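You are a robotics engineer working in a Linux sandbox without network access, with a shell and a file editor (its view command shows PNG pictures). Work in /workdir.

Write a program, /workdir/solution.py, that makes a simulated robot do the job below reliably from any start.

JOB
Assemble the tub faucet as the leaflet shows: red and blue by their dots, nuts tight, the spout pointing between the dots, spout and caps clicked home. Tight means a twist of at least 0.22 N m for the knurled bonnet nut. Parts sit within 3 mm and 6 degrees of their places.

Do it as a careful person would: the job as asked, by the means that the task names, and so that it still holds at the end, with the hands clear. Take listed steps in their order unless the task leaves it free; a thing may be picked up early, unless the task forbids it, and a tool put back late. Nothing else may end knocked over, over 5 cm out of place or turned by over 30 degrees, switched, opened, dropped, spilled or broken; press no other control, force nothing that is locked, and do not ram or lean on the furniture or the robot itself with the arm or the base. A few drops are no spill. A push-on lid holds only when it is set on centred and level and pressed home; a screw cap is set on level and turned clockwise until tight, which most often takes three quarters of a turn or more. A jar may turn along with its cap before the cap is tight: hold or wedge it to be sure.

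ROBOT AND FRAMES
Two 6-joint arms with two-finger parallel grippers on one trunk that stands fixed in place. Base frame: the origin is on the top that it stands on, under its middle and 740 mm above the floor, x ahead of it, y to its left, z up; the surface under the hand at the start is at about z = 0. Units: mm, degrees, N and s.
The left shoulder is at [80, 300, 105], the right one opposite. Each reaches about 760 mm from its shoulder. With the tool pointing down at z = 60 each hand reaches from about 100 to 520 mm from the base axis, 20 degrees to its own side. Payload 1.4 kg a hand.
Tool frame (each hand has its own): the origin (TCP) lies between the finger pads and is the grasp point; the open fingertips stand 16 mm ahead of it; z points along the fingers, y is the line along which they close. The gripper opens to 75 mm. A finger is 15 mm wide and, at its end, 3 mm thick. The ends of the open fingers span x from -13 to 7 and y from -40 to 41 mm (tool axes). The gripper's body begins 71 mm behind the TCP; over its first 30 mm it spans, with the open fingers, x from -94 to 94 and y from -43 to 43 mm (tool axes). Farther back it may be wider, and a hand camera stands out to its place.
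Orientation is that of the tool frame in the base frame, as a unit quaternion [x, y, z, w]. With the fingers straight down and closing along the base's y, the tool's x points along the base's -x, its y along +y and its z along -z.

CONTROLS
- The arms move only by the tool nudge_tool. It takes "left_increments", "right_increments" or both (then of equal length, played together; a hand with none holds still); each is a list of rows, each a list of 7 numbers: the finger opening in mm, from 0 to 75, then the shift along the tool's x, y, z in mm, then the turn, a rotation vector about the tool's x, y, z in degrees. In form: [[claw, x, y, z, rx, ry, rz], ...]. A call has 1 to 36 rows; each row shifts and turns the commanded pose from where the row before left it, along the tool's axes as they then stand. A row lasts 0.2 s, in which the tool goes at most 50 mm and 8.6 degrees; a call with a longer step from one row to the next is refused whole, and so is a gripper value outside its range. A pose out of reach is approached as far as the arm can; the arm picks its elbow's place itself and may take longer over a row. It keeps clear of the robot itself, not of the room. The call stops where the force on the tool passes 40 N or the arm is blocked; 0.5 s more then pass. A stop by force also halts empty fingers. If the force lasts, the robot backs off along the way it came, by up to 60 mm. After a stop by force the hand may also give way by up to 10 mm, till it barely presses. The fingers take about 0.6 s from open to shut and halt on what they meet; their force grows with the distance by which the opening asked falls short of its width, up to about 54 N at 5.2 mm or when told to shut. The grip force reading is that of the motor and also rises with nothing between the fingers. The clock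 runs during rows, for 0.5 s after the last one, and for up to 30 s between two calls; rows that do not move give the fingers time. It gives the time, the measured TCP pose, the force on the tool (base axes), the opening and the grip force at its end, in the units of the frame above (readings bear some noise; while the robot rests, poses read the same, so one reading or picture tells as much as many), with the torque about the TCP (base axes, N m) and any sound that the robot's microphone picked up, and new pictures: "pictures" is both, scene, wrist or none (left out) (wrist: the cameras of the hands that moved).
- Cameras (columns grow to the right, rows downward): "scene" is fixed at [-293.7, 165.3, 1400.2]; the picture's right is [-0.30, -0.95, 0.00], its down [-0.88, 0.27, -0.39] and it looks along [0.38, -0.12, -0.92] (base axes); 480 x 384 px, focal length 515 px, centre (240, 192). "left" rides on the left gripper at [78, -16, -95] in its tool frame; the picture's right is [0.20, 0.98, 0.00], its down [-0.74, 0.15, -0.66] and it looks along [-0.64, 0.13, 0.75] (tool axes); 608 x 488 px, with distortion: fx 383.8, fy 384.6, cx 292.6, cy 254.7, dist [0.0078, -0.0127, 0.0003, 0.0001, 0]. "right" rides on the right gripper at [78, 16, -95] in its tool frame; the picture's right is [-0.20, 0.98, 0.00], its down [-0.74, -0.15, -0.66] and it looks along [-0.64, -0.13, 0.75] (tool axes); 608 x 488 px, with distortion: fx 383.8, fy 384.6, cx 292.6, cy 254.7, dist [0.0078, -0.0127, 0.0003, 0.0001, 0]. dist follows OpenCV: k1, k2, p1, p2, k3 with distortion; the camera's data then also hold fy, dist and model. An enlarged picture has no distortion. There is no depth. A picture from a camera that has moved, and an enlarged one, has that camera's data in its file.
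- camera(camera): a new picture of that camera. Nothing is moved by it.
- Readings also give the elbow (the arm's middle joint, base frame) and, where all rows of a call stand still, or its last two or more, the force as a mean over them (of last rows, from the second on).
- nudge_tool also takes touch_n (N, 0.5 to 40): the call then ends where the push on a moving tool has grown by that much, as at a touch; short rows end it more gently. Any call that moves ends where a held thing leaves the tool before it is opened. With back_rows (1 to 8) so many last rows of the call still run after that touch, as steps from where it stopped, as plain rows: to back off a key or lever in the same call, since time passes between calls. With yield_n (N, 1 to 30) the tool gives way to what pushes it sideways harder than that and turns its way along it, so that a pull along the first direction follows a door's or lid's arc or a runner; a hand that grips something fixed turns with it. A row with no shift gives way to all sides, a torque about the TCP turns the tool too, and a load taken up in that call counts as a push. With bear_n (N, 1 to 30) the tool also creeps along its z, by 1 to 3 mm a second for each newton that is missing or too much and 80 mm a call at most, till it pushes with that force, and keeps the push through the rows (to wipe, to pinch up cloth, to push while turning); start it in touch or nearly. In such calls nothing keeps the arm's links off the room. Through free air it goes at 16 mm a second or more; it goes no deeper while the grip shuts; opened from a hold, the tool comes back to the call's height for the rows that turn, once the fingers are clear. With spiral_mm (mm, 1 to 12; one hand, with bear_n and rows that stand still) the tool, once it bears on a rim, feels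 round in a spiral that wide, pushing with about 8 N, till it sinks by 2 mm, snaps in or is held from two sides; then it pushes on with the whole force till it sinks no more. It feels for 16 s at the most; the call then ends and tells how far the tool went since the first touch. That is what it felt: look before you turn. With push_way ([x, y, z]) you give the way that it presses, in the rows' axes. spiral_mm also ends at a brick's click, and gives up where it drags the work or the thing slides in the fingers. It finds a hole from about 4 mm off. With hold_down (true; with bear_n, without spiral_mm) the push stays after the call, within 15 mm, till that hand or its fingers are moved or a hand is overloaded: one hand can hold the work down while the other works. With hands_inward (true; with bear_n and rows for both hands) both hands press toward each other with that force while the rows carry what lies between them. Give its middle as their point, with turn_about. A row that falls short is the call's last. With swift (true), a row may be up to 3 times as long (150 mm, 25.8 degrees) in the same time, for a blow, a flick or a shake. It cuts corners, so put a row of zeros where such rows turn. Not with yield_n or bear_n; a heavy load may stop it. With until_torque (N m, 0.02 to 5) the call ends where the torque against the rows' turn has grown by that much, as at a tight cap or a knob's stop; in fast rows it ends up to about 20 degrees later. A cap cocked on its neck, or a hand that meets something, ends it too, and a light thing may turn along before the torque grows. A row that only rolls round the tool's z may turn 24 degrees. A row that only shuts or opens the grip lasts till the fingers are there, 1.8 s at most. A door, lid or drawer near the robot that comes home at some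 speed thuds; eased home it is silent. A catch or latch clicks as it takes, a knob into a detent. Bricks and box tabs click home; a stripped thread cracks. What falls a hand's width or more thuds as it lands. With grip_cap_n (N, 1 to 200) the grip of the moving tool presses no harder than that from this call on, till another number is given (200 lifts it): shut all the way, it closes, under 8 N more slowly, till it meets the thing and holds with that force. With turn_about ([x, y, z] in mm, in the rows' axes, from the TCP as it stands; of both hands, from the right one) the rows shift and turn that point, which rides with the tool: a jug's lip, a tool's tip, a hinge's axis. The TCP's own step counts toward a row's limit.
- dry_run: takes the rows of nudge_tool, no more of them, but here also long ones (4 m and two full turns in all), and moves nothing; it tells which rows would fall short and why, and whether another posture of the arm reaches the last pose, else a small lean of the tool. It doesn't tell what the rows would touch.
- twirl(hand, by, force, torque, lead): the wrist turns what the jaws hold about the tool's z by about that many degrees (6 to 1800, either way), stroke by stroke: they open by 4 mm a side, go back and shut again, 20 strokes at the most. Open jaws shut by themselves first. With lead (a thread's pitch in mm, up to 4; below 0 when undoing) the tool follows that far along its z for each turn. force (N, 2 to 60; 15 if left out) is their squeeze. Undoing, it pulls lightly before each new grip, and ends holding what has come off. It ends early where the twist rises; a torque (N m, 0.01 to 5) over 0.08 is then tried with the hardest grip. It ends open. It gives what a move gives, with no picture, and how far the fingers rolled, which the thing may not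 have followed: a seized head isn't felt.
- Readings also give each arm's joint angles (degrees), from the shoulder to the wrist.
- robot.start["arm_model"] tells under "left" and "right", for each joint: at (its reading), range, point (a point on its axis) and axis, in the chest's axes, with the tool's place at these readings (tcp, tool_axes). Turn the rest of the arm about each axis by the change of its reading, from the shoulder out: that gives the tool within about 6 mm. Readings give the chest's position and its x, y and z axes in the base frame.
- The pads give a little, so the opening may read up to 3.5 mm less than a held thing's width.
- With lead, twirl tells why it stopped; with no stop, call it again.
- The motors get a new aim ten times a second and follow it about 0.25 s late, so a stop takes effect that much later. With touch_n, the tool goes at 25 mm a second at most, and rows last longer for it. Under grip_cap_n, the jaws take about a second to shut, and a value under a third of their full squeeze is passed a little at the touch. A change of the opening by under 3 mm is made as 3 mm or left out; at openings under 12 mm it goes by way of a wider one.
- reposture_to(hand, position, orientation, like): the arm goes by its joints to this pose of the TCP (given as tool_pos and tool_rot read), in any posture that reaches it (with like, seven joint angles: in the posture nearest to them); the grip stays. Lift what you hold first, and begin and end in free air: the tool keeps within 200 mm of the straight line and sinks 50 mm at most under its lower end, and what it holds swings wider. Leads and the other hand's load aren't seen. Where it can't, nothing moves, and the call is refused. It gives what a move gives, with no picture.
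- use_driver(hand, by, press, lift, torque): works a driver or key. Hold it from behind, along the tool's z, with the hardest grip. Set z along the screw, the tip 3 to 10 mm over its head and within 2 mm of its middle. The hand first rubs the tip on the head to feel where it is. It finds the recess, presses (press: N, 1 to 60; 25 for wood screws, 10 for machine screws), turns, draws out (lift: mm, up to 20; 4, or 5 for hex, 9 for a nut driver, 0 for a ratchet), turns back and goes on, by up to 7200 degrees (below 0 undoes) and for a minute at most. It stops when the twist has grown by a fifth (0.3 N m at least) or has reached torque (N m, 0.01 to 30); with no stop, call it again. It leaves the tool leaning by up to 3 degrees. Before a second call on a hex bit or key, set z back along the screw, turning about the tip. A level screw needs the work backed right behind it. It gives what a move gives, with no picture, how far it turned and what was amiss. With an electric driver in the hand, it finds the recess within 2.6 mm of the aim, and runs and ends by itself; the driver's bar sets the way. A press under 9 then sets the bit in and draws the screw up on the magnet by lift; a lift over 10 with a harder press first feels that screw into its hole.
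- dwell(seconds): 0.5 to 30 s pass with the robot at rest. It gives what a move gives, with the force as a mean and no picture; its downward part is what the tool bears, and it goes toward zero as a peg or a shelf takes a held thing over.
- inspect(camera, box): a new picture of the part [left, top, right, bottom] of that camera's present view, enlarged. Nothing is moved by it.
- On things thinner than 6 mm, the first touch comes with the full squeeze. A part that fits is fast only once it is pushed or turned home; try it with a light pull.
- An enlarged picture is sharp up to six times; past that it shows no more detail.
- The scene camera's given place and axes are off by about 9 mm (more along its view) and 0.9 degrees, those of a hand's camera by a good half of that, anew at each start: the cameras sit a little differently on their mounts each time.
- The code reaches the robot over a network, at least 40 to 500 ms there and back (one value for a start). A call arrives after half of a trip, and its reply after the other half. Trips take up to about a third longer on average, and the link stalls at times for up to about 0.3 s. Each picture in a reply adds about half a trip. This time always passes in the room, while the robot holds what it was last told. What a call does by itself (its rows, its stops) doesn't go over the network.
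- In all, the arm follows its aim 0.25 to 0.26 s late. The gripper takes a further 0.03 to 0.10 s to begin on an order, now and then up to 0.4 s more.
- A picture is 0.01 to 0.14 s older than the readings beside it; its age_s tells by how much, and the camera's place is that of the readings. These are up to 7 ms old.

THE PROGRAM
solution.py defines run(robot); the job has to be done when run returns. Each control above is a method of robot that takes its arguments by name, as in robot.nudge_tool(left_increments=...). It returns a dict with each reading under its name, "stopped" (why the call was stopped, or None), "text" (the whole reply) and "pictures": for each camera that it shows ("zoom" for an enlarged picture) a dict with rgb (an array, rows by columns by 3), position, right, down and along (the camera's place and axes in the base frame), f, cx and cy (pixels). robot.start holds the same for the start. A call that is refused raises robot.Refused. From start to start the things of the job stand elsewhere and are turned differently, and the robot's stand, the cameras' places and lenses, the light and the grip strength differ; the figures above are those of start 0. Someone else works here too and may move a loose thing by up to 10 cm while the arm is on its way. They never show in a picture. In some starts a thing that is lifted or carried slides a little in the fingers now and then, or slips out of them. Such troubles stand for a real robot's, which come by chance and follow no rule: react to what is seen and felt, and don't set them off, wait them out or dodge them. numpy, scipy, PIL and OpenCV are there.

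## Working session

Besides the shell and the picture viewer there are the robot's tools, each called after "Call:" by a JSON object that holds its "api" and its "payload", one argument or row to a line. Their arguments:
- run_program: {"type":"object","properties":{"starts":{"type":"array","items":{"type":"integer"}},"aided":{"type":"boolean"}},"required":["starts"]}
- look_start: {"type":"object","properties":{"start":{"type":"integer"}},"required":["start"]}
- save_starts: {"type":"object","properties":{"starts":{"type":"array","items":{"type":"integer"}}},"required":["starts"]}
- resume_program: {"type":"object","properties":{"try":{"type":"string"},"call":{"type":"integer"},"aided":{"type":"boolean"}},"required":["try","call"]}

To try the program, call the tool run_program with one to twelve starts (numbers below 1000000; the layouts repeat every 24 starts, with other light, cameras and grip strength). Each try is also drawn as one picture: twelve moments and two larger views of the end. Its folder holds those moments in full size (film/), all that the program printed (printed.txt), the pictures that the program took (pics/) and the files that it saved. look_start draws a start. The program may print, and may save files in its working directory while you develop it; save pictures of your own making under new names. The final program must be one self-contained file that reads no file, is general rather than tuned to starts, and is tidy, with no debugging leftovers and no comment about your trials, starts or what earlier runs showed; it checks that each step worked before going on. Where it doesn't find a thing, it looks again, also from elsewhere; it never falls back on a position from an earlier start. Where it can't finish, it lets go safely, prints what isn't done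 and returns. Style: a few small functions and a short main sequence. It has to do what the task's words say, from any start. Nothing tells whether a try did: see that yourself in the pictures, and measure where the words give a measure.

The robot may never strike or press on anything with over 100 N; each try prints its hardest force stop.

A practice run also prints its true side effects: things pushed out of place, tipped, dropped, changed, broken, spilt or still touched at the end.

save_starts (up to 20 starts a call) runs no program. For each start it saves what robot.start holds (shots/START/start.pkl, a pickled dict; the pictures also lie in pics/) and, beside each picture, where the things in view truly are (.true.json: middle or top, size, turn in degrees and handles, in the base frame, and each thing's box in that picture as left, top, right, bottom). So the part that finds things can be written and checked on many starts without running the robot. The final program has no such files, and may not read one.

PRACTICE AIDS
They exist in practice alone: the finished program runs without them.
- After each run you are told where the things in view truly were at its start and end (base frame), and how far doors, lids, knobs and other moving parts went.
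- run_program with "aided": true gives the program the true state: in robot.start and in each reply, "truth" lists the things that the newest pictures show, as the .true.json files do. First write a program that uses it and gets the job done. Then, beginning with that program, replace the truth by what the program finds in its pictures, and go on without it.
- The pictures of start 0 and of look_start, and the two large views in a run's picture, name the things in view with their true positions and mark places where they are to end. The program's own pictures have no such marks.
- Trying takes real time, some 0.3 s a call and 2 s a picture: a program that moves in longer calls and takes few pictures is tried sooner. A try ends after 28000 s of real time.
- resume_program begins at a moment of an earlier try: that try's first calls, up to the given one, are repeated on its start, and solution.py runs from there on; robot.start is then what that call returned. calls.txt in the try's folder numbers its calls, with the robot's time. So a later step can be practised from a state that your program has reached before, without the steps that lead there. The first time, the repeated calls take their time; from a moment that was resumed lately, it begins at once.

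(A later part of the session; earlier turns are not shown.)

```bash
cd /workdir && cat src/67_carry.py src/70_job.py src/80_main.py; cat dev.py
```

```text
# ---------------------------------------------------------------- taking and setting down


def see_round(arm):
    """Measures in the hand's own picture how a round part lies in the fingers."""
    thing, view, found = arm.held, look(arm), []
    pads = view.tcp @ shift((2, 0, 6))
    view.room = hand_mask(view, 3, loaded=False)
    for drop, tilt, aside in itertools.product((0, 5, 10, 15), (0, -10, 10), (0, -6, 6, -12, 12)):
        guess = shift(-drop * UP) @ pads @ shift((aside, 0, 0)) @ spin(1, tilt) @ inv(pads) @ view.tcp @ thing.hold
        pose, agreement = fit(thing.shape, guess, [view], (2.5, 1.5, 2.5, 1, 3, 1), (4, 2.5, 1.5, 1, 0.7), pads)
        found.append((rating(agreement) + 0.07 * (drop == tilt == aside == 0) - 0.03 * bool(aside), inv(view.tcp) @ pose))
    thing.rated, hold = best(found)
    thing.hold = hold if thing.rated > 0.2 else thing.hold
    view.load = apply(thing.hold, thing.shape[:, :3])
    view.room = hand_mask(view, 3)
    return [view]


def see_spout(bench, arm):
    """Measures how the spout lies in the fingers. It hides their own camera's view, so the other hand looks."""
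    spout, pose, found = arm.held, arm.tcp() @ arm.held.hold, []
    pads = pose @ shift(apply(inv(spout.hold), (2, 0, 6)))
    del bench.eyes[1:]
    views = look_at(bench, apply(pose, (0, -30, 30)), 4, 260, 58)
    park(bench, arm.other)
    for drop, tilt in itertools.product((0, 8, 16), (0, -7, 7, -14, 14, -21, 21)):
        guess = shift(-drop * UP) @ pads @ spin(0, tilt) @ inv(pads) @ pose
        rated, seen = settle(spout, guess, views, (8, 5, 3, 2, 1.5, 1), (4, 4, 4, 3, 2, 2))
        found.append((rated + 0.05 * (drop == tilt == 0), inv(arm.tcp()) @ seen))
    spout.rated, hold = best(found)
    spout.hold = hold if spout.rated > 0.22 else spout.hold
    return views if spout.rated > 0.22 else []


def see_hold(bench, arm):
    """Measures how the held part lies in the fingers, where it may have slid or turned; returns the pictures."""
    check_hold(arm)
    return see_spout(bench, arm) if arm.holds_spout() else see_round(arm)


def check_hold(arm):
    thing = arm.held
    if not is_gripped(arm, thing):
        thing.lose(arm.tcp() @ thing.hold)
        arm.held = None
        raise Trouble(f"the {thing.name} is not in the fingers")


def confirm(bench, thing, view):
    """Fits a part anew from close by; a loose one is lost if it is not seen there, or better seen beside."""
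    if thing is bench.spout:
        asides, rivals, limits = 4 * HEADINGS[::6, :3, 0], [0.16], ((4, 2.5, 1.5, 1), (4, 4, 1.5, 0, 0, 0.7))
    else:
        asides, rivals, limits = 8 * HEADINGS[::5, :3, 0], [0.08], ()
    if thing.covered:
        past_deck(bench, [view])
    rated, pose = best([settle(thing, shift(aside) @ thing.pose, [view], *limits) for aside in (np.zeros(3), *asides)])
    if thing in bench.loose() and not is_tipped(pose):
        seen = sightings(thing, hue_shares([view], thing.level), [view], bench.bare(thing) & around(middle(pose), 45))
        rivals += [other for other, place in seen if norm(middle(place) - middle(pose)) > 6]
    if rated >= max(rivals):
        thing.pose = pose
    elif not thing.mounted:
        thing.lose(thing.pose)
        raise Trouble(f"the {thing.name} is no longer where it was")


def choose(bench, thing, goal):
    """The arm and the grip to take a part with, and where to set it down on its way to the goal, if at all."""
    options = [] if is_tipped(thing.pose) else choices(bench, thing, goal, rise_to(thing))
    if thing in bench.loose() and (not options or options[0][0] > 22):
        options += [option for arm in bench.arms for option in odd_choices(bench, arm, thing)]
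        options.sort(key=lambda option: option[0])
    for margin, count in ((5, 40), (1, 200)):
        for _, arm, way, rest in options[:count]:
            park(bench, arm.other)
            pose = thing.pose @ way
            if arm.reaches(backed_off(pose, rise_over(thing), exit_for(thing, thing.pose)), pose, margin):
                return arm, way, rest
    raise Trouble(f"no hand gets hold of the {thing.name}")


def squared(hold):
    """The hold of a lying part once the fingers have turned it parallel to themselves."""
    turn = Rotation.align_vectors([hold[:3, 2] * [1, 0, 1]], [hold[:3, 2]])[0].as_rotvec(degrees=True)
    hold = shift((2, 0, 10)) @ twist(np.r_[0, 0, 0, turn]) @ shift((-2, 0, -10)) @ hold
    return shift((0, -hold[1, 3], 0)) @ hold


def take(bench, arm, thing, way):
    """Shuts the fingers on a part with this grip."""
    way_out, pads = exit_for(thing, thing.pose), (2, 0, 10)
    arm.opening = gap_for(thing)
    go(bench, arm, backed_off(thing.pose @ way, rise_over(thing), way_out))
    confirm(bench, thing, look(arm))
    with contextlib.suppress(Short):
        glide(arm, backed_off(thing.pose @ way, 2, way_out))
    with contextlib.suppress(Short):
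        trim(arm, thing.pose @ way, pads, 0.6)
    if norm(apply(arm.tcp(), pads) - apply(thing.pose @ way, pads)) > 6:
        raise Trouble(f"the fingers do not get round the {thing.name}")
    with contextlib.suppress(Short):
        grip(arm, 0.0)
    hold, thing.suspect = inv(arm.tcp()) @ thing.pose, is_tipped(thing.pose) and thing.kind != "cartridge"
    thing.hold, thing.pose, arm.held = squared(hold) if is_tipped(thing.pose) else hold, None, thing
    check_hold(arm)


def lift(arm):
    """Lifts a part that has just been taken; the spout is first set upright, or it would jam on its peg."""
    thing, pose = arm.held, arm.tcp() @ arm.held.hold
    if arm.holds_spout():
        pose = upright(pose)
        glide(arm, shift(3 * UP) @ pose @ inv(thing.hold))
    glide(arm, backed_off(pose @ inv(thing.hold), rise_over(thing), exit_for(thing, pose)), 8)
    thing.covered = False
    check_hold(arm)


def turned(thing, poses):
    """These poses of a part, and all that are as good."""
    return (np.reshape(poses, (-1, 1, 4, 4)) @ (HEADINGS[:1] if thing.kind == "spout" else HEADINGS)).reshape(-1, 4, 4)


def best_seat(bench, arm, rise, seats, costs=0.0):
    """Of these poses of the held part, the one that suits the arm best; None if it gets to none."""
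    thing = arm.held
    if len(seats):
        costs = costs + effort(arm, seats @ inv(thing.hold), rise, gap_for(thing), bench.blocks(), exit_for(thing, seats[0]), 4.0)
    return seats[costs.argmin()] if len(seats) and np.isfinite(costs).any() else None


def rest_for(bench, arm, rest):
    """The held part's pose on this rest if the arm gets there, else on another one."""
    thing, rise = arm.held, rise_over(arm.held)
    others = rests(bench, thing, goal_of(bench, thing))
    for poses in (others,) if rest is None else (rest, others):
        seat = best_seat(bench, arm, rise, turned(thing, poses))
        if seat is not None:
            return seat
    seat = None if thing is bench.spout else best_seat(bench, arm, rise, *tilted_rests(bench, thing, others[:, :3, 3]))
    if seat is None:
        raise Trouble(f"there is no place to set the {thing.name} down")
    return seat


def let_go(arm, pose):
    thing = arm.held
    relax(arm)
    grip(arm, gap_for(thing))
    thing.pose, arm.held = pose, None
    glide(arm, backed_off(arm.tcp(), 38 if thing.kind == "spout" else 25, exit_for(thing, pose)))


def set_down(bench, arm, rest):
    """Sets the held part down; unless it is sure to stay as it is put, it has to be looked for again."""
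    thing, seat = arm.held, rest_for(bench, arm, rest)
    if thing is bench.spout:
        seat = thread(bench, arm, seat)
        glide(arm, shift(4.5 * UP) @ seat @ inv(thing.hold), 4)
    else:
        go(bench, arm, backed_off(seat @ inv(thing.hold), rise_over(thing), slanting))
        see_hold(bench, arm)
        glide(arm, backed_off(seat @ inv(thing.hold), 12))
        glide(arm, backed_off(seat @ inv(thing.hold), -1))
        seat = shift((middle(arm.tcp() @ thing.hold) - middle(seat)) * [1, 1, 0]) @ seat
    let_go(arm, seat)
    if thing is bench.spout or thing.suspect or seat[2, 2] < 0.995:
        thing.lose(seat)


def swing(bench, spout):
    """Swings the spout round on its holder's peg, as far toward an arm as that arm can take it."""
    ways, found = grips(spout)[0][:, 0], []
    for arm in bench.arms:
        x, y, _ = apply(inv(spout.pose), BASE[arm.hand])
        turns = spin(2, np.linspace(0, np.clip(np.degrees(np.arctan2(x, -y)), -40, 40), 16))
        costs = effort(arm, spout.pose @ turns[:, None] @ ways, rise_over(spout), gap_for(spout), bench.blocks(spout))
        gains = np.arange(len(turns))[:, None] - np.maximum.accumulate(costs)
        last, way = np.unravel_index(gains.argmax(), gains.shape)
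        found.append((gains.max(), arm, ways[way], turns[:last + 1]))
    gain, arm, way, turns = best(found)
    if gain > 0:
        take(bench, arm, spout, way)
        arc = arm.tcp() @ spout.hold @ turns
        follow(arm, arm.joints_for(shift(UP) @ arc @ inv(spout.hold)))
        let_go(arm, arc[-1])
        spout.lose(arc[-1])
        search(bench, spout)


def is_far_out(bench, thing, goal):
    """True for a spout on its holder that no hand gets a good hold of."""
    if thing is not bench.spout or is_near(thing.pose, goal):
        return False
    return min([np.inf] + [option[0] for option in choices(bench, thing, goal, rise_to(thing))]) > 35


def fetch(bench, thing, goal):
    """Gets a part into a hand that can bring it to its goal; returns that arm and the part's pose there."""
    for _ in range(5):
        arm, rest = next((arm for arm in bench.arms if arm.held), None), None
        if arm is None:
            if thing.pose is None:
                search(bench, thing)
            if is_far_out(bench, thing, goal):
                swing(bench, thing)
            arm, way, rest = choose(bench, thing, goal)
            take(bench, arm, thing, way)
            lift(arm)
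        if thing is not bench.spout:
            see_hold(bench, arm)
        seat = best_seat(bench, arm, rise_to(thing), turned(thing, goal))
        if rest is None and seat is not None and not thing.suspect:
            return arm, seat
        set_down(bench, arm, rest)
    raise Trouble(f"no hand can bring the {thing.name} to its place")
# ---------------------------------------------------------------- putting the parts on

# For each part: the height of its seat and of its peg's top, and how deep in the part the peg meets its hole.
FITS = {"cartridge": (50, RIM, 0), "nut": (62, 131, 17), "cover": (DECK, 131, 38), "knob": (87, 131, 0), "cap": (123, 131, 0),
        "flange": (DECK, POST_TOP, 0), "spout": (57, POST_TOP, 0), "button": (169, 177.5, 0)}
TIGHT, SLIDING, CLICKING = ("cartridge", "knob"), ("nut", "cover", "flange"), ("cap", "spout", "button")
TRIES = ((0, 0), (2.5, 0), (-2.5, 0), (0, 2.5), (0, -2.5), (5, 0), (-5, 0), (3, 3), (-3, -3), (3, -3), (-3, 3))
ASIDE = np.vstack([np.zeros(3)] + [far * HEADINGS[::2, :3, 0] for far in (10, 20, 32, 45)])


def rise_to(thing):
    """How far above its seat a part is brought."""
    low, top, _ = FITS[thing.kind]
    return top - low + 16.0


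def goal_of(bench, thing):
    low = FITS[thing.kind][0]
    if thing.kind == "button":
        return bench.spout.pose @ shift((*PIN, low - FITS["spout"][0]))
    return bench.plate.pose @ shift((bench.valves[thing.colour], 0, low) if thing.colour else (*POST, low))


def peg_of(thing):
    """The edges of what a part goes on, in the frame of the part's goal."""
    def above(kind, lowest):
        shape = SHAPES[kind] + np.r_[0, 0, FITS[kind][0], np.zeros(11)]
        return shape[shape[:, 2] > lowest]

    if thing.kind == "button":
        shape = above("spout", 163) - np.r_[PIN, np.zeros(12)]
        shape = shape[norm(shape[:, :2], axis=1) < 8]
    elif thing.kind in ("flange", "spout"):
        shape = post((0, 0))
    elif thing.kind == "cartridge":
        shape = valve((0, 0))
    else:
        shape = above("cartridge", {"nut": RIM, "cover": 80, "knob": 87, "cap": 123}[thing.kind])
    return shape - np.r_[0, 0, FITS[thing.kind][0], np.zeros(11)]


def lookout(bench, arm, seat, peg):
    """The tool pose over a seat from which the camera sees the top of the peg past the held part."""
    (view,), thing = see_round(arm), arm.held
    poses = shift(ASIDE + rise_to(thing) * UP) @ seat @ inv(thing.hold)
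    top = apply(seat, peg[peg[:, 2] > peg[:, 2].max() - 12, :3][::5])
    hidden = 1 - view.shows(view.project(apply(view.tcp @ inv(poses), np.vstack([top + 5 * UP, top])))).mean(1)
    costs = effort(arm, shift(-8 * UP) @ poses, 8, gap_for(thing), bench.blocks()) / 4 + norm(ASIDE, axis=1) / 10 + 25 * hidden
    return poses[costs.argmin()]


def hover(bench, arm, seat, peg):
    """Holds the part over its peg; returns pictures that show both."""
    thing = arm.held
    for _ in range(3):
        before = thing.hold
        go(bench, arm, shift(rise_to(thing) * UP) @ seat @ inv(before) if arm.holds_spout() else lookout(bench, arm, seat, peg))
        views = see_hold(bench, arm)
        if norm(step_between(before, thing.hold)[3:]) < 5:
            break
    return views


def sight(bench, arm, seat):
    """Returns the held part's seat as pictures of its peg show it; from one picture, the peg's height is taken as known."""
    thing, peg, found = arm.held, peg_of(arm.held), []
    views, wobble = hover(bench, arm, seat, peg), 2.5 * (thing.kind == "nut")
    for x, y in ((0, 0), (4, 0), (-4, 0), (0, 4), (0, -4)):
        freedom = (2, 2, 2 if len(views) > 1 else 0.7, wobble, wobble, 0)
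        pose, agreement = fit(peg, shift((x, y, 0)) @ seat, views, freedom, (4, 2.5, 1.5, 1, 0.7))
        found.append((rating(agreement) + 0.07 * (x == y == 0), pose))
    rated, seen = best(found)
    if rated < 0.2 and sum(outline(peg, seat, view)[3].sum() for view in views) > 15 and not thing.doubted:
        thing.doubted = bench.doubt = True
        raise Trouble(f"the peg for the {thing.name} is not seen")
    top = (0, 0, FITS[thing.kind][1] - FITS[thing.kind][0])
    return shift((apply(seen, top) - apply(seat, top)) * [1, 1, len(views) > 1] * (rated > 0.25)) @ seat


def height_over(arm, seat):
    return (arm.tcp() @ arm.held.hold)[2, 3] - seat[2, 3]


def depth_in(arm, seat):
    """How far the held part is on its peg; what the hand gives under its push is left out."""
    low, top, hollow = FITS[arm.held.kind]
    return top - low - hollow - height_over(arm, seat) - 0.12 * arm.force


def is_beside(arm, seat):
    """True if the held part's mouth is too far off the peg's axis to be on it."""
    return not is_near(arm.tcp() @ arm.held.hold @ shift(FITS[arm.held.kind][2] * UP), seat, 7)


def enter(bench, arm, seat):
    """Tries to bring the held part onto its peg; True if it is well on it."""
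    thing, (low, top, hollow) = arm.held, FITS[arm.held.kind]
    mouth, entry = apply(thing.hold, (0, 0, hollow)), top - low - hollow
    forces = (7, 12, 17, 22, 27) if thing.kind in TIGHT else (7,) if np.isfinite(leverage(thing, inv(thing.hold))) else ()
< truncated lines 318-364 >
... = height_over(arm, seat), 4.0 * (force > 30) * spin(2, 135 * count)[:3, 0]
        bear(arm, shift((before - 1.5) * UP) @ pose, mouth, force * way + wiggle)
        height = height_over(arm, seat)
        firm += height < 2.5 and thing.kind not in CLICKING
        if thing.clicked or firm and (thing.kind in SLIDING or firm > 2 or height < -3):
            return
        stuck = firm or before - height < 1.0
        hardest = stuck and (arm.force > 34 or force > 50)
        if hardest and abs(height) < 5 and thing.kind not in CLICKING:
            return
        if hardest or is_beside(arm, seat) or height < -5 - 0.3 * arm.force:
            break
        force += 4.5 * bool(stuck)
    thing.suspect = thing.kind != "spout"
    raise Trouble(f"the {thing.name} does not go home")


def on_peg(thing, goal, views):
    """How well the views show a part on its peg, and how far above its seat."""
    found = []
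    for height in (0, 4, 8, 13, 20, 28, 36):
        pose, agreement = fit(thing.shape, shift(height * UP) @ goal, views, (2, 2, 1.5, 0, 0, 0), (3, 2, 1.5, 1))
        rated = rating(agreement) * min(hue_match(thing, pose, views) / 0.3, 1)
        found.append((rated + 0.06 * (height == 0), pose[2, 3] - goal[2, 3]))
    return best(found)


def find_on_peg(bench, thing, goal):
    """Looks from the side whether a part has stayed on its peg."""
    thing.pose = thing.last if thing.pose is None else thing.pose
    rated, height = on_peg(thing, goal, look_at(bench, apply(goal, (0, 0, thing.height / 2)), 3, 230, 50))
    thing.pose, thing.mounted = shift(height * UP) @ goal, True
    if rated < 0.2:
        thing.lose(goal)


def put_on(bench, thing):
    """Puts a part on its peg and pushes it home; one that is on but not home is gripped anew."""
    goal, held = goal_of(bench, thing), any(arm.held for arm in bench.arms)
    if thing.clicked:
        return
    if thing.mounted or thing.kind in KINDS and thing.pose is None and not held and thing.last is not None and is_near(thing.last, goal):
        find_on_peg(bench, thing, goal)
    again, seat = thing.mounted, goal
    if again and thing.kind not in CLICKING and thing.pose[2, 3] < goal[2, 3] + 2.2:
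        return
    if again:
        arm, way, _ = choose(bench, thing, goal)
        take(bench, arm, thing, way)
    else:
        arm, seat = fetch(bench, thing, goal)
        seat = thread(bench, arm, seat)
    if not thing.clicked:
        push_home(arm, seat)
    if not thing.clicked:
        check_hold(arm)
    thing.mounted = True
    let_go(arm, goal)
    if not thing.clicked and not again:
        rated, height = on_peg(thing, goal, [look(arm)])
        if rated < 0.2 or height > 3.5:
            raise Trouble(f"the {thing.name} is not seen on its seat")


def stroke_for(bench, nut):
    """The arm and the tool poses, in clockwise order and 5 degrees apart, of the longest turn that the nut can be given."""
    (poses, costs), found = grips(nut), []
    for arm in bench.arms:
        free = effort(arm, nut.pose @ poses, 12, gap_for(nut), bench.blocks()) < 11
        for row, first in zip(*np.nonzero(free & ~np.roll(free, -1, 1))):
            count = min(15, free[row, (first - np.arange(len(HEADINGS))) % len(HEADINGS)].argmin())
            found.append((count - 3 * costs[row], arm, nut.pose @ spin(2, -np.arange(0, 12 * count - 11, 5.0)) @ poses[row, first]))
    if not found:
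        raise Trouble(f"no hand can turn the {nut.name}")
    return best(found)[1:]


def screw(arm, nut, poses):
    """Grips the nut and turns it through these poses; returns how far it went if it came to a stop, else None."""
    trim(arm, poses[0], apply(inv(poses[0]) @ nut.pose, (0, 0, HOLDS["nut"][1])), 1.0, 2)
    grip(arm, 0.0)
    if not is_gripped(arm, nut):
        raise Trouble(f"the fingers have missed the {nut.name}")
    for first in range(1, len(poses), 3):
        follow(arm, arm.joints_for(poses[first:first + 3]))
        nut.turned += 5 * len(poses[first:first + 3])
        if abs(arm.torque) > 0.32:
            return 5 * first


def tighten(bench, nut):
    """Turns a nut stroke by stroke, till it also stands against a fresh grip."""
    (arm, stroke), stopped = stroke_for(bench, nut), False
    arm.opening = gap_for(nut)
    go(bench, arm, shift(12 * UP) @ stroke[0])
    glide(arm, stroke[0])
    while nut.turned < 2500:
        poses = shift(-min(nut.turned / 270, 4) * UP) @ stroke
        stop = screw(arm, nut, poses)
        relax(arm)
        grip(arm, gap_for(nut))
        if stopped and stop is not None and stop < 30:
            return glide(arm, shift(15 * UP) @ arm.tcp())
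        stopped = stop is not None
        reached = norm(step_between(poses, arm.tcp())[:, 3:], axis=1).argmin()
        follow(arm, arm.joints_for(poses[reached::-1]))
    raise Trouble(f"the {nut.name} does not get tight")
# ---------------------------------------------------------------- the job


def back_off(bench, arm):
    """After a trouble: leaves a part that is on its peg there, and lifts the hand and what else it holds clear."""
    arm.resync()
    thing = arm.held
    rise = 30.0 * (clearance(arm, arm.q[None], hand_balls(arm.hand, arm.width), bench.blocks(), 40.0)[0] < 35)
    if thing and not thing.clicked and not is_gripped(arm, thing):
        thing.lose(arm.tcp() @ thing.hold)
        arm.held = None
    if arm.held:
        goal, pose = goal_of(bench, thing), arm.tcp() @ thing.hold
        thing.mounted = thing.clicked or thing.kind not in CLICKING and is_near(pose, goal, 10) and depth_in(arm, goal) > 3.5
        if thing.mounted:
            return let_go(arm, shift(max(height_over(arm, goal), 0) * (not thing.clicked) * UP) @ goal)
        rise = rise_to(thing) - height_over(arm, goal) if is_near(pose, goal, 25) else max(rise, 60 - underside(thing, pose))
    elif arm.opening == 0:
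        grip(arm, float(np.clip(arm.width + 20, 40, 75)))
    if rise > 0:
        glide(arm, shift(rise * UP) @ arm.tcp())


def attempt(bench, step, *things):
    """Tries a step till it has worked; False if it won't."""
    for count in range(7):
        try:
            if bench.doubt or count == 3 and step is not find_things:
                find_plate_again(bench)
            step(bench, *things)
            return True
        except (Trouble, bench.robot.Refused) as trouble:
            print("trouble:", trouble)
        for arm in bench.arms:
            with contextlib.suppress(Trouble, bench.robot.Refused):
                back_off(bench, arm)
    return False


def retire(bench):
    """Sets down what a hand still holds, and takes both hands clear."""
    for arm in bench.arms:
        if arm.held:
            set_down(bench, arm, None)
    for arm in sorted(bench.arms, key=lambda arm: arm.tcp()[2, 3]):
        park(bench, arm)


def run(robot):
    bench = Bench(robot)
    steps = [("find the parts", find_things)]
    for thing in bench.parts:
        steps.append((f"put the {thing.name} on", put_on, thing))
        steps += [(f"tighten the {thing.name}", tighten, thing)] * (thing.kind == "nut")
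    while steps and attempt(bench, *steps[0][1:]):
        steps.pop(0)
    attempt(bench, retire)
    print("Not done: " + ", ".join(step[0] for step in steps) if steps else "The faucet is assembled.")
import pickle,time,os,traceback,resource,builtins
np.set_printoptions(precision=1,suppress=True,linewidth=200)
def log(*a): builtins.print(*a,file=open('log.txt','a'))
def print(*a): log('##',*a);builtins.print(*a) if 'rouble' not in str(a[0]) else None
class Spy:
    def __init__(s,r): s.r=r;s.start=r.start;s.Refused=r.Refused;s.n=0;s.truth={};s.now=[];s.t=0;s.see(r.start)
    def see(s,o):
        s.t=o.get('time',s.t)
        if o.get('truth'): s.now=o['truth']
        for t in o.get('truth') or []: s.truth[(t['name'],tuple(t['centre']))]=t
    def __getattr__(s,k):
        def f(**kw):
            try: o=getattr(s.r,k)(**kw)
            except s.Refused as e: log('   ! REFUSED',s.n,k,e);raise
            s.n+=1;s.see(o)
            odd=[l for l in o['text'].split('\n') if not l.startswith(('stops so far','left_','right_','time','chest','taken','left joints','right joints')) and 'every row is in' not in l]
            if odd: log('   !',s.n,k,str(odd)[:260])
            return o
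        return f
KIND={'valve cartridge':'cartridge','valve cover':'cover','crystal knob':'knob','spout flange':'flange','knurled bonnet nut':'nut','index cap':'cap','diverter button':'button','arched spout':'spout','spout holder':'holder','faucet deck plate':'plate'}
def state(a,tag,want=None):
    r=a.reply;T=a.tcp();P=T@a.held.hold if a.held else T
    log(f'  [{a.robot.n}] {tag}',P[:3,3],'' if want is None else f'miss {P[:3,3]-want[:3,3]}','F',r[a.hand+'_wrist_force'],r[a.hand+'_wrist_torque'][2],'w',a.width)
def near_truth(rb,kind,p,pool=None):
    c=[t for t in (pool or rb.now) if KIND.get(t['name'])==kind]
    if not c: return None
    t=min(c,key=lambda t:norm(np.array(t['centre'])-p));return t['centre'],t['foot_top_z'],t['tilt'],t['yaw']
def tilt_of(P): return round(float(np.degrees(np.arccos(np.clip(P[2,2],-1,1)))),1)
def yaw_of(P): return round(float(np.degrees(np.arctan2(P[1,0],P[0,0]))),1)
def plain(o): return {k:v for k,v in vars(o).items() if k not in('robot','other','held','reply','shape')}
def save(b,tag):
    rb=b.robot
    pickle.dump((rb.n,b.calibration.guess,[plain(a) for a in b.arms],[plain(t) for t in b.things],{k:getattr(b,k) for k in('fixed','table','valves','eyes','doubt')},[a.held and b.things.index(a.held) for a in b.arms]),open(f'{tag}.pkl','wb'));log('SAVED',tag,rb.n,'t',rb.t,'cpu',round(time.process_time()),'MB',resource.getrusage(0).ru_maxrss//1024)
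def restore(rb,f):
    start=rb.start;rb.start=pickle.load(open('/workdir/shots/0/start.pkl','rb'));b=Bench(rb);rb.start=start
    rb.n,b.calibration.guess,A,T,D,H=pickle.load(open(f,'rb'));vars(b).update(D)
    for o,d in zip(b.arms+b.things,A+T): vars(o).update(d)
    for a,h in zip(b.arms,H): a.held=None if h is None else b.things[h]
    return b
def after(name):
    def deco(g):
        f=globals()[name]
        def w(*a,**k):
            r=f(*a,**k);g(r,*a,**k);return r
        globals()[name]=w
    return deco
def keep(tag,v,a,**k):
    d={x:y for x,y in vars(v).items() if x not in('arm','rgb','room','hues')};d['png']=cv2.imencode('.jpg',v.rgb,[1,97,cv2.IMWRITE_JPEG_SAMPLING_FACTOR,cv2.IMWRITE_JPEG_SAMPLING_FACTOR_444])[1];d.update(k);d['tint']=a.tint;d['truth']=a.robot.now
    os.makedirs('views',exist_ok=True);pickle.dump(d,open(f'views/{a.robot.n:04d}_{tag}.pkl','wb'))
def centre_of(th,P): return apply(P,(0,-57.5,60) if th.kind=='spout' else (0,0,getattr(th,'height',0)/2))
@after('see_hold')
def _(r,b,a):
    P=a.tcp()@a.held.hold;c=centre_of(a.held,P);t=near_truth(a.robot,a.held.kind,c)
    for k,v in enumerate(r): keep(f'hold{k or ""}_'+a.held.kind,v,v.arm,part=P,kind=a.held.kind)
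    log(f'  [{a.robot.n}] inhand {a.held.rated:.2f}',c,'tilt',tilt_of(P),'tcp in part',inv(a.held.hold)[2,3].round(1),'w',a.width,'' if t is None else f'err {c-t[0]} true tilt {t[2]}'+(f' yaw {yaw_of(P)} {t[3]}' if a.holds_spout() else ''))
@after('choose')
def _(r,b,th,goal): log(' plan',th.name,r[0].hand,'lean',np.degrees(np.arctan2(-r[1][2,0],-r[1][2,2])).round(),'at',th.pose[:3,3],'relay',None if r[2] is None else (r[2][:2,3],yaw_of(inv(goal)@r[2])))
@after('sight')
def _(r,b,a,seat): log('  sight',r[:3,3],'moved',(r-seat)[:2,3],'aside',((a.tcp()@a.held.hold)-seat)[:2,3],'rated',np.round(FITTED[-5:],2).tolist())
FITTED=[]
@after('fit')
def _(r,*a,**k): FITTED.append(rating(r[1]));del FITTED[:-5]
@after('enter')
def _(r,b,a,seat): state(a,f'enter {r} depth {depth_in(a,seat):.1f}',seat)
@after('bear')
def _(r,a,pose,pt,push): state(a,f'bear {norm(push):.0f}',pose@a.held.hold if a.held else pose)
@after('let_go')
def _(r,a,pose):
    v=look(a);th=[t for t in BENCH.things if t.pose is pose][0];keep('left_'+th.kind,v,a,part=pose,kind=th.kind)
    log('  left',th.kind,centre_of(th,pose),yaw_of(pose),'truth',near_truth(a.robot,th.kind,centre_of(th,pose)))
@after('stroke_for')
def _(r,*a): log(' stroke',r[0].hand,'lean',180-tilt_of(r[1][0]),'span',5*len(r[1])-5)
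@after('screw')
def _(r,a,nut,poses): log(f'  [{a.robot.n}] screw',r,nut.turned,'torque',a.torque,'most',max(TORQUES[:-1],default=0),'F',round(a.force),'w',a.width);TORQUES.clear()
TORQUES=[]
@after('follow')
def _(r,a,*x,**k):
    if a.opening==0 and not a.held: TORQUES.append(abs(a.torque))
_confirm=confirm
def confirm(b,th,v):
    old=th.pose;keep('rest_'+th.kind,v,v.arm,part=old,kind=th.kind)
    try: _confirm(b,th,v)
    finally:
        r,p=settle(th,old if th.pose is None else th.pose,[v]);p=p if th.pose is None else th.pose;c=centre_of(th,p);t=near_truth(b.robot,th.kind,c)
        log(f'  [{b.robot.n}] settle {r:.2f} moved',(p-old)[:3,3],yaw_of(inv(old)@p),'' if t is None else f'err {c-t[0]} yaw {yaw_of(p)} {t[3]}')
@after('on_peg')
def _(r,th,goal,V): log('  on_peg',len(V),np.round(r,2).tolist())
@after('search_spout')
def _(r,b): log('  spout NONE',b.spout.rated) if b.spout.pose is None else log('  on_post',round(b.spout.rated,2),centre_of(b.spout,b.spout.pose),yaw_of(b.spout.pose),tilt_of(b.spout.pose),near_truth(b.robot,'spout',centre_of(b.spout,b.spout.pose)))
def show(b,things):
    out=''
    for th in things:
        if th.pose is None: out+=f'{th.kind[:3]} NONE ';continue
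        c=centre_of(th,th.pose);t=near_truth(b.robot,th.kind,c,list(b.robot.truth.values()))
        out+=f'{th.kind[:3]} {th.rated:.2f}'+('' if t is None else f'/{norm((c-t[0])[:2]):.0f}')+' '
    log(' found',out.replace(' 0.',' .'))
@after('find_all')
def _(r,b,v): show(b,b.things)
@after('examine')
def _(r,b,th,lead):
    c=apply(lead,th.centre);log('  examine',round(th.rated,2),None if th.pose is None else (apply(th.pose,th.centre),tilt_of(th.pose)),'truth',near_truth(b.robot,th.kind,c))
@after('rest_for')
def _(r,b,a,rest): log('  rest',r[:3,3],'tilt',tilt_of(r),'tool',180-tilt_of(r@inv(a.held.hold)))
@after('search')
def _(r,b,th): show(b,[th])
@after('look_at')
def _(r,b,place,*a,**kw):
    log(f'  [{b.robot.n}] looked at',place,[v.arm.hand[0]+str(round(norm(v.eye-place))) for v in r])
    for k,v in enumerate(r): keep(f'look{k}',v,v.arm)
_attempt=attempt
def attempt(b,step,*things):
    global BENCH;BENCH=b;tag='_'.join([step.__name__]+[t.name.replace(' ','_') for t in things]);log('STEP',tag);TORQUES.clear()
    r=_attempt(b,step,*things);save(b,tag)
    if step is find_things: b.calibration.views.clear();b.calibration.marks.clear();b.calibration.matches.clear()
    return r
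_run=run
def run(robot):
    try: _run(Spy(robot))
    except Exception: log(traceback.format_exc());builtins.print('CRASH',traceback.format_exc()[-300:])
@after('lift')
def _(r,a):
    if a.holds_spout():
        a.robot.camera(camera='scene');P=a.tcp()@a.held.hold
        log('  lifted',centre_of(a.held,P),yaw_of(P),tilt_of(P),'w',a.width,near_truth(a.robot,'spout',P[:3,3]),near_truth(a.robot,'holder',P[:3,3]))
```

```bash
cd /workdir && sed -n 90,150p src/70_job.py; cat exp_tumble.py; cat tmp/base_dev.py; cat tmp/pl.py; cat tmp/f2.py; cat tmp/f5.py; cat tmp/l.sh
```

```text
def is_beside(arm, seat):
    """True if the held part's mouth is too far off the peg's axis to be on it."""
    return not is_near(arm.tcp() @ arm.held.hold @ shift(FITS[arm.held.kind][2] * UP), seat, 7)


def enter(bench, arm, seat):
    """Tries to bring the held part onto its peg; True if it is well on it."""
    thing, (low, top, hollow) = arm.held, FITS[arm.held.kind]
    mouth, entry = apply(thing.hold, (0, 0, hollow)), top - low - hollow
    forces = (7, 12, 17, 22, 27) if thing.kind in TIGHT else (7,) if np.isfinite(leverage(thing, inv(thing.hold))) else ()

    def at(height):
        return shift(height * UP) @ seat @ inv(thing.hold)

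    if height_over(arm, seat) > entry + 7:
        glide(arm, at(height_over(arm, seat)))
    glide(arm, at(entry + 5))
    trim(arm, at(entry + 3.5), mouth, 1.5)
    for depth in (1, 6) if forces else (1, 6, 8, 10):
        creep(arm, at(entry - depth), mouth)
    for force in forces:
        if depth_in(arm, seat) > 3.5 or thing.clicked or (force > 7 and depth_in(arm, seat) < 1):
            break
        bear(arm, at(height_over(arm, seat) - 1.5), mouth, -force * UP)
    if arm.force > 14 and not thing.clicked:
        bear(arm, at(height_over(arm, seat)), mouth, -6 * UP)
    if arm.holds_spout() and depth_in(arm, seat) > 3.5 and not thing.clicked:
        see_hold(bench, arm)
    return thing.clicked or depth_in(arm, seat) > 3.5 and not is_beside(arm, seat)


def thread(bench, arm, seat):
    """Brings the held part onto its peg, feeling round for it if need be; returns the seat that it has found."""
    thing, seat = arm.held, sight(bench, arm, seat)
    ahead = unit((arm.tcp() @ arm.mount - seat)[:3, 3] * [1, 1, 0])
    for forth, aside in TRIES:
        tried = shift(forth * ahead + aside * np.cross(UP, ahead)) @ seat
        if enter(bench, arm, tried):
            return tried
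        glide(arm, shift((depth_in(arm, tried) + 9) * UP) @ arm.tcp())
        see_hold(bench, arm)
    bench.doubt, thing.suspect = True, thing is not bench.spout
    raise Trouble(f"the {thing.name} does not go onto its peg")


def push_home(arm, seat):
    """Pushes the held part down its peg, ever harder where it sticks, till it clicks or stands firm on its seat."""
    thing, force, firm = arm.held, 6.0, 0
    mouth, pose = apply(thing.hold, (0, 0, FITS[thing.kind][2])), seat @ inv(thing.hold)
    way = unit(seat[:3, 3] - apply(pose, (2, 0, 6))) if thing.kind == "spout" else -UP
    if thing.kind in SLIDING:
        glide(arm, pose, 4)
    if thing.kind == "spout":
        glide(arm, shift(min(5, height_over(arm, seat)) * UP) @ pose, 4)
        trim(arm, shift(height_over(arm, seat) * UP) @ pose, mouth)
    for count in range(40):
        before, wiggle = height_over(arm, seat), 4.0 * (force > 30) * spin(2, 135 * count)[:3, 0]
        bear(arm, shift((before - 1.5) * UP) @ pose, mouth, force * way + wiggle)
        height = height_over(arm, seat)
        firm += height < 2.5 and thing.kind not in CLICKING
        if thing.clicked or firm and (thing.kind in SLIDING or firm > 2 or height < -3):
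AIM=[None]
_look=look
def look(arm):
    v=_look(arm)
    if AIM[0] is not None:
        x,y=v.project(AIM[0]);x=int(np.clip(x,102,505));y=int(np.clip(y,82,405))
        p=arm.robot.inspect(camera=arm.hand,box=[x-101,y-81,x+101,y+81])['pictures']['zoom']
        v.zoom={k:w for k,w in p.items() if k!='rgb'};v.zoom['png']=cv2.imencode('.jpg',p['rgb'],[1,97,cv2.IMWRITE_JPEG_SAMPLING_FACTOR,cv2.IMWRITE_JPEG_SAMPLING_FACTOR_444])[1];v.zoom['box']=(x,y)
    return v
def tumble(b,th):
    rng=np.random.default_rng(int(b.robot.t*10))
    poses,_=grips(th);E=np.array([effort(a,th.pose@poses,50,gap_for(th),b.blocks(),slanting) for a in b.arms])-abs(LEANS)[:,None]/4
    h,r,k=np.unravel_index(E.argmin(),E.shape);a=b.arms[h];start=th.pose;park(b,a.other);take(b,a,th,poses[r,k]);lift(a)
    want=rng.uniform(55,150);lam=np.clip(LEANS[r]-np.sign(LEANS[r])*want,-100,100);spots=rests(b,th,None)
    for z in range(30,150,10):
        P=(shift(z*UP)@spots[:,None]@HEADINGS@spin(1,180-lam)).reshape(-1,4,4);e=effort(a,P,20,75,b.blocks())
        if e.min()<8: break
    go(b,a,shift(20*UP)@P[e.argmin()]);glide(a,P[e.argmin()]);at=centre_of(th,a.tcp()@th.hold);tl=tilt_of(a.tcp()@th.hold);grip(a,75.);a.held=None;glide(a,shift(20*UP)@a.tcp());park(b,a)
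    b.robot.camera(camera='scene');t=near_truth(b.robot,th.kind,at)
    if t is None or norm((t[0]-at)[:2])>120: look_at(b,at*[1,1,0],1,370);t=near_truth(b.robot,th.kind,at)
    log('DROP',th.kind,'from',at,tl,'->',t);AIM[0]=np.array(t[0]);th.pose=shift(AIM[0]*[1,1,0]);del b.eyes[1:]
    V=look_at(b,AIM[0],4,230,50)+look_at(b,AIM[0],1,230,0);AIM[0]=None
    for k,v in enumerate(V): keep(f'fall{k}_'+th.name.replace(' ','_'),v,v.arm,kind=th.kind,colour=th.colour,at=t[0])
def _run(robot):
    b=Bench(robot);attempt(b,find_things)
    for k in (6,7,12,8,9,2,4,3,5):
        try: tumble(b,b.parts[k])
        except (Trouble,robot.Refused,TypeError) as e:
            log('##',e);AIM[0]=None
            for a in b.arms:
                with contextlib.suppress(Trouble): back_off(b,a);grip(a,75.);a.held=None
    look_at(b,apply(b.plate.pose,(100,0,20)),3,290,70);look_at(b,apply(b.holder.pose,(0,0,20)),2,370,60)
    attempt(b,retire)
import os,glob,sys
os.environ['OMP_NUM_THREADS']='1';os.environ['OPENBLAS_NUM_THREADS']='1'
import pickle,time,json
for _f in sorted(glob.glob('/workdir/src/*.py')): exec(compile(open(_f).read(),_f,'exec'))
np.set_printoptions(precision=2,suppress=True,linewidth=170)
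sys.path.insert(0,'/workdir/tmp')
from mont import mont
class Fake:
    def __init__(s,start): s.start=start
def load_survey(run):
    start,out=pickle.load(open(f'/workdir/runs/{run}/survey.pkl','rb'))
    rb=Fake(start);arms=[Arm(rb,h) for h in BASE];views=[];truth={};arms[0].other,arms[1].other=arms[::-1]
    for t in start.get('truth',[]): truth[(t['name'],tuple(t['centre']))]=t
    for aims,r in out:
        for t in r.get('truth',[]): truth[(t['name'],tuple(t['centre']))]=t
        for a in arms: a.aim=aims[a.hand];a.note(r)
        for a in arms: views.append(a.view(r['pictures'][a.hand]))
    return arms,views,list(truth.values())
def load_dense(run,arms):
    _,V=pickle.load(open(f'/workdir/runs/{run}/views.pkl','rb'));views=[]
    for h,aim,r in V:
        a=[x for x in arms if x.hand==h][0];a.aim=aim;a.note(r);views.append(a.view(r['pictures'][h]))
    return views
RUNS=(0,1,3,5,6,8,11,13,17,20,22,23)
KIND={'valve cartridge':'cartridge','valve cover':'cover','crystal knob':'knob','spout flange':'flange','knurled bonnet nut':'nut','index cap':'cap','diverter button':'button','arched spout':'spout','spout holder':'holder','faucet deck plate':'plate'}
def true_pose(t):
    T=shift(np.array(t['centre'])*[1,1,0])@spin(2,t['yaw'])
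    return T@shift(SEAT) if t['name']=='arched spout' else T
def calibrated(s,fresh=False):
    arms,views,truth=load_survey(f'008_start{s}');c=Calibration(arms);f=f'/workdir/tmp/cal{s}.pkl'
    if fresh or not os.path.exists(f):
        spots=c.begin(views);pickle.dump((c.guess,c.matches,c.marks,spots),open(f,'wb'))
    else:
        c.views=views;c.guess,c.matches,c.marks,spots=pickle.load(open(f,'rb'));c.cameras(c.guess)
        for v in views: v.place()
    return c,spots,truth
def draw(v,shape,pose,im=None,sc=1):
    im=cv2.resize(v.rgb[...,::-1],None,fx=sc,fy=sc,interpolation=cv2.INTER_CUBIC) if im is None else im
    for p in outline(shape,pose,v)[1]: cv2.circle(im,tuple(((p+.5)*sc-.5).round().astype(int)),1 if sc>1 else 0,(0,255,255),-1)
    return im
def load_close(s,arms):
    import re
    L=[l for l in open(f'/workdir/runs/010_start{s}/log.txt') if not l.startswith(' ')]
    F=sorted(glob.glob(f'/workdir/runs/010_start{s}/pics/*_zoom.png'));views=[]
    for l,f in zip(L,F):
        h='left' if ' left ' in l else 'right';a=[x for x in arms if x.hand==h][0]
        aim,d,_=[np.array(x.split(),float) for x in re.findall(r'\[(.*?)\]',l)]
        n=int(f.split('/')[-1][:3])-1;f=f'/workdir/runs/010_start{s}/pics/{n:03d}_{h}'
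        p=json.load(open(f+'.json'));p['rgb']=cv2.imread(f+'.png')[...,::-1];a.aim=aim;a.width=75.;views.append(a.view(p));views[-1].name=l.split(h)[0].strip()
    return views
def rigid(A,B):
    a,b=A.mean(0),B.mean(0);H=(A-a).T@(B-b);T=spin(2,np.degrees(np.arctan2(H[0,1]-H[1,0],H[0,0]+H[1,1])));T[:2,3]=(b-apply(T,a))[:2];return T
def align(views,truth):
    P=[t for t in truth if KIND.get(t['name']) in('cap','nut','cover','flange','button','cartridge','knob') and not t['tilt']]
    T=np.eye(4)
    for r in(16,0,0):
        out=[]
        for t in P:
            S=SHAPES[KIND[t['name']]];p0=T@true_pose(t);vs=sorted([v for v in views if v.shows(v.project(p0[:3,3]))],key=lambda v:norm(v.eye-p0[:3,3]))[:7]
            if r and KIND[t['name']] not in('cap','nut','cartridge'): continue
            b=max(((rating(a),p) for x in np.arange(-r,r+1,16) for y in np.arange(-r,r+1,16) for p,a in[fit(S,shift([x,y,0])@p0,vs,[10,10,6,0,0,0],(12,9,6,4,2,1.5,1))]),key=lambda t:t[0])
            out.append((t,b[1],b[0],len(vs)))
        A=np.array([true_pose(o[0])[:3,3] for o in out]);B=np.array([o[1][:3,3] for o in out]);k=np.array([o[2]>.25 for o in out])
        for lim in(12,6,4):
            T=rigid(A[k],B[k]);e=B-apply(T,A);k2=k&(norm(e[:,:2],axis=1)<lim);k=k2 if k2.sum()>2 else k
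    return T,out,e
_view=Arm.view
def _v(self,picture):
    v=_view(self,picture);v.q=backward(self.hand,picture_pose(picture)@inv(self.given_mount));v.sign=self.aim-v.q;return v
Arm.view=_v
def all_truth(s):
    T={}
    for f in glob.glob(f'/workdir/shots/{s}/pics/*.true.json'):
        for t in json.load(open(f))['things']: T[(t['name'],tuple(t['centre']))]=t
    if s in RUNS:
        st,out=pickle.load(open(f'/workdir/runs/008_start{s}/survey.pkl','rb'))
        for _,r in out:
            for t in r.get('truth',[]): T[(t['name'],tuple(t['centre']))]=t
    return list(T.values())
def run_views(run,pkl='found'):
    rb=Fake(pickle.load(open('/workdir/shots/0/start.pkl','rb')));b=Bench(rb)
    n,b.calibration.guess,A,T,b.fixed,H=pickle.load(open(f'/workdir/runs/{run}/{pkl}.pkl','rb'))
    for o,d in zip(b.arms+b.things,A+T): vars(o).update(d)
    def get(f,width=60.):
        f=f if '/' in f else f'/workdir/runs/{run}/pics/{f}'
        p=json.load(open(f+'.json'));p['rgb']=cv2.imread(f+'.png')[...,::-1];a=b.arms['right' in f.split('/')[-1]]
        a.aim=backward(a.hand,picture_pose(p)@inv(a.given_mount));a.width=width;v=a.view(p);v.hues=hues(v);v.name=f.split('/')[-1];return v
    return b,get,[f[:-4] for f in sorted(glob.glob(f'/workdir/runs/{run}/pics/*t.png'))]
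def crop(v,c,r=80,sc=4,shape=None,pose=None):
    im=cv2.resize(v.rgb[...,::-1],None,fx=sc,fy=sc,interpolation=cv2.INTER_CUBIC)
    if shape is not None: im=draw(v,shape,pose,im,sc)
    x,y=(v.project(c)*sc).astype(int);im=cv2.copyMakeBorder(im,*[r*sc]*4,0);return im[y:y+2*r*sc,x:x+2*r*sc]
class V2(View):
    def __init__(s,f):
        d=pickle.load(open(f,'rb'));s.body=[];vars(s).update(d);s.rgb=cv2.imdecode(d['png'],1);s.room=hand_mask(s,3,False)
        s.arm=type('A',(),{'tint':d['tint']});s.hues=hues(s)
def state_of(run,start,tag):
    b=Bench(Fake(pickle.load(open('/workdir/shots/0/start.pkl','rb'))))
    n,b.calibration.guess,A,T,D,H=pickle.load(open(f'/workdir/runs/{run}_start{start}/{tag}.pkl','rb'));vars(b).update(D)
    for o,d in zip(b.arms+b.things,A+T): vars(o).update(d)
    for a,h in zip(b.arms,H): a.held=None if h is None else b.things[h]
    return b
def lean_of(g): return round(float(np.degrees(np.arctan2(-g[2,0],-g[2,2]))))
exec(open('/workdir/tmp/base_dev.py').read())
def bench_from(s):
    start=pickle.load(open(f'/workdir/shots/{s}/start.pkl','rb'));b=Bench(Fake(start));b.table=np.ones(TABLE.shape[:2],bool);b.valves={'red':-115,'blue':115}
    if s in(5,22,23,8):
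        exec(open('/workdir/tmp/t.py').read().split('\n',1)[1].split('if __name__')[0],globals());f=stock(s);b.table=f.table
    for t in all_truth(s):
        k=KIND.get(t['name'])
        if k:
            th=[x for x in b.things if x.kind==k and x.pose is None][0];th.pose=true_pose(t)
            if t['tilt']>45: th.pose=min([x.pose for x in f.things if x.kind==k],key=lambda p:p[2,2])
        elif t['name']=='leaflet': b.fixed.append(block(true_pose(t)@shift((0,-97,0))@spin(0,-30)@shift((0,30,0)),(450,60,310)))
    if b.holder.pose is None: b.holder.pose=b.spout.pose@inv(shift(SEAT))
    return b
if __name__=='__main__':
  for s in map(int,sys.argv[1:]):
    b=bench_from(s);line=f'{s}: ';t0=time.time()
    for t in b.parts:
        z,top=FITS[t.kind][:2];goal=b.plate.pose@shift((*((b.valves[t.colour],0) if t.colour else np.add(POST,PIN) if t.kind=='button' else POST),z))
        if t.pose is not None:
          line+=t.kind[:3]+' '
          for leg in range(3):
            C=choices(b,t,goal,rise_to(t))
            if not C: line+='FAIL ';break
            c,a,g,spot=C[0];lean=np.degrees(np.arctan2(-g[2,0],-g[2,2]))
            line+=f"{a.hand[0]}{lean:.0f}({c:.0f})"+(f'[y{g[1,3]:.0f}]' if t.kind=='spout' else '')+(' ' if spot is None else f'>{step_between(goal,spot)[5]:.0f}>' if t.kind=='spout' else '>')
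            if spot is None: break
            t.pose=spot
        t.pose=goal
    print(line,round(time.time()-t0))
exec(open('/workdir/tmp/base_dev.py').read())
import copy,collections
def zoomed(v):
    z=copy.copy(v);p=v.zoom;z.rgb=cv2.imdecode(p['png'],1);z.lens=np.array([[p['f'],0,p['cx']-.5],[0,p['f'],p['cy']-.5],[0,0,1]]);z.room=hand_mask(z);z.hues=hues(z);return z
def resting(thing,place,heading,tilt):
    turn=spin(2,heading)@spin(1,tilt)@shift(-thing.height/2*UP)
    return shift(place-apply(turn,thing.shape[:,:3])[:,2].min()*UP)@turn
def cases():
    for f in sorted(glob.glob('/workdir/runs/031_*/views/*fall0_*.pkl')):
        V=[V2(g) for g in sorted(glob.glob(f.replace('fall0','fall?')))];v=V[0]
        t=min([t for t in v.truth if KIND.get(t['name'])==v.kind],key=lambda t:norm(np.subtract(t['centre'],v.at)))
        yield f[19:].replace('views/','').replace('fall0_',''),V,Thing(v.kind,v.colour),t
if __name__=='__main__':
  for name,V,th,t in cases():
    if th.kind in('nut','cover'): continue
    place=np.array(V[0].at)*[1,1,0]+[2,-2,0];line=''
    for W in (V,[zoomed(v) for v in V]):
        R={}
        for tilt in (0,45,70,90,114,146,180) if th.kind=='knob' else (0,90,180):
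            R[tilt]=sorted([(round(float(settle(th,resting(th,place,h,tilt),W,(4,2.5,1.5,1),(4,4,.8,0,0,6*(0<tilt<180)))[0]),2),h) for h in (range(0,360,20) if 0<tilt<180 else (0,))])[-1]
        line+=' | '+' '.join(f'{k}:{r:.2f}/{h}' for k,(r,h) in sorted(R.items(),key=lambda x:-x[1][0])[:3])
    print(name,t['tilt'],line)
exec(open('/workdir/tmp/f4.py').read().split("if __name__=='__main__':\n  ims")[0])
def exam(th,P,W,shape):
    P,_=fit(shape,P,W,(4,4,.8,0,0,6),(6,4,2.5,1.5),shift(middle(P)))
    return np.mean([rating(fit(shape,P,[v],(2,2,3,0,0,0),(3,2,1.2,.8),shift(middle(P))@shift(-v.eye)@v.pose)[1]) for v in W]),P
rng=np.random.default_rng(1)
for name,V,th,t in cases():
    if th.kind in('cap','button') and t['tilt']==0: continue
    t0=time.time();place=np.array(V[0].at)*[1,1,0]+np.r_[rng.normal(size=2)*3,0];W=[zoomed(v) for v in V[:4]];shape=np.vstack([th.shape]+MARKS[th.kind])
    T=(0,45,70,90,114,146,180) if th.kind=='knob' else (0,90,180)
    for step,aside in((72,5),(20,1.5)):
        R={tilt:best([exam(th,resting(th,place+aside*spin(2,h)[:3,0],h,tilt),W,shape) for h in range(0,360,step)]) for tilt in T}
        place=apply(best(R.values())[1],(0,0,th.height/2))*[1,1,0]
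    print(name,t['tilt'],' '.join(f'{k}:{r[0]:.2f}' for k,r in sorted(R.items(),key=lambda x:-x[1][0])[:3]),(place-V[0].at)[:2],round(time.time()-t0))
#!/bin/bash
# l.sh run start from_pattern to_pattern [grep -v pattern]
sed -n "/$3/,/${4:-zzzz}/p" /workdir/runs/$1_start$2/log.txt | grep -v "SAVED\|${5:-zzzz}" | sed 's/  */ /g; s/\[ /[/g; s/ \]/]/g' | cut -c1-${W:-150}
```

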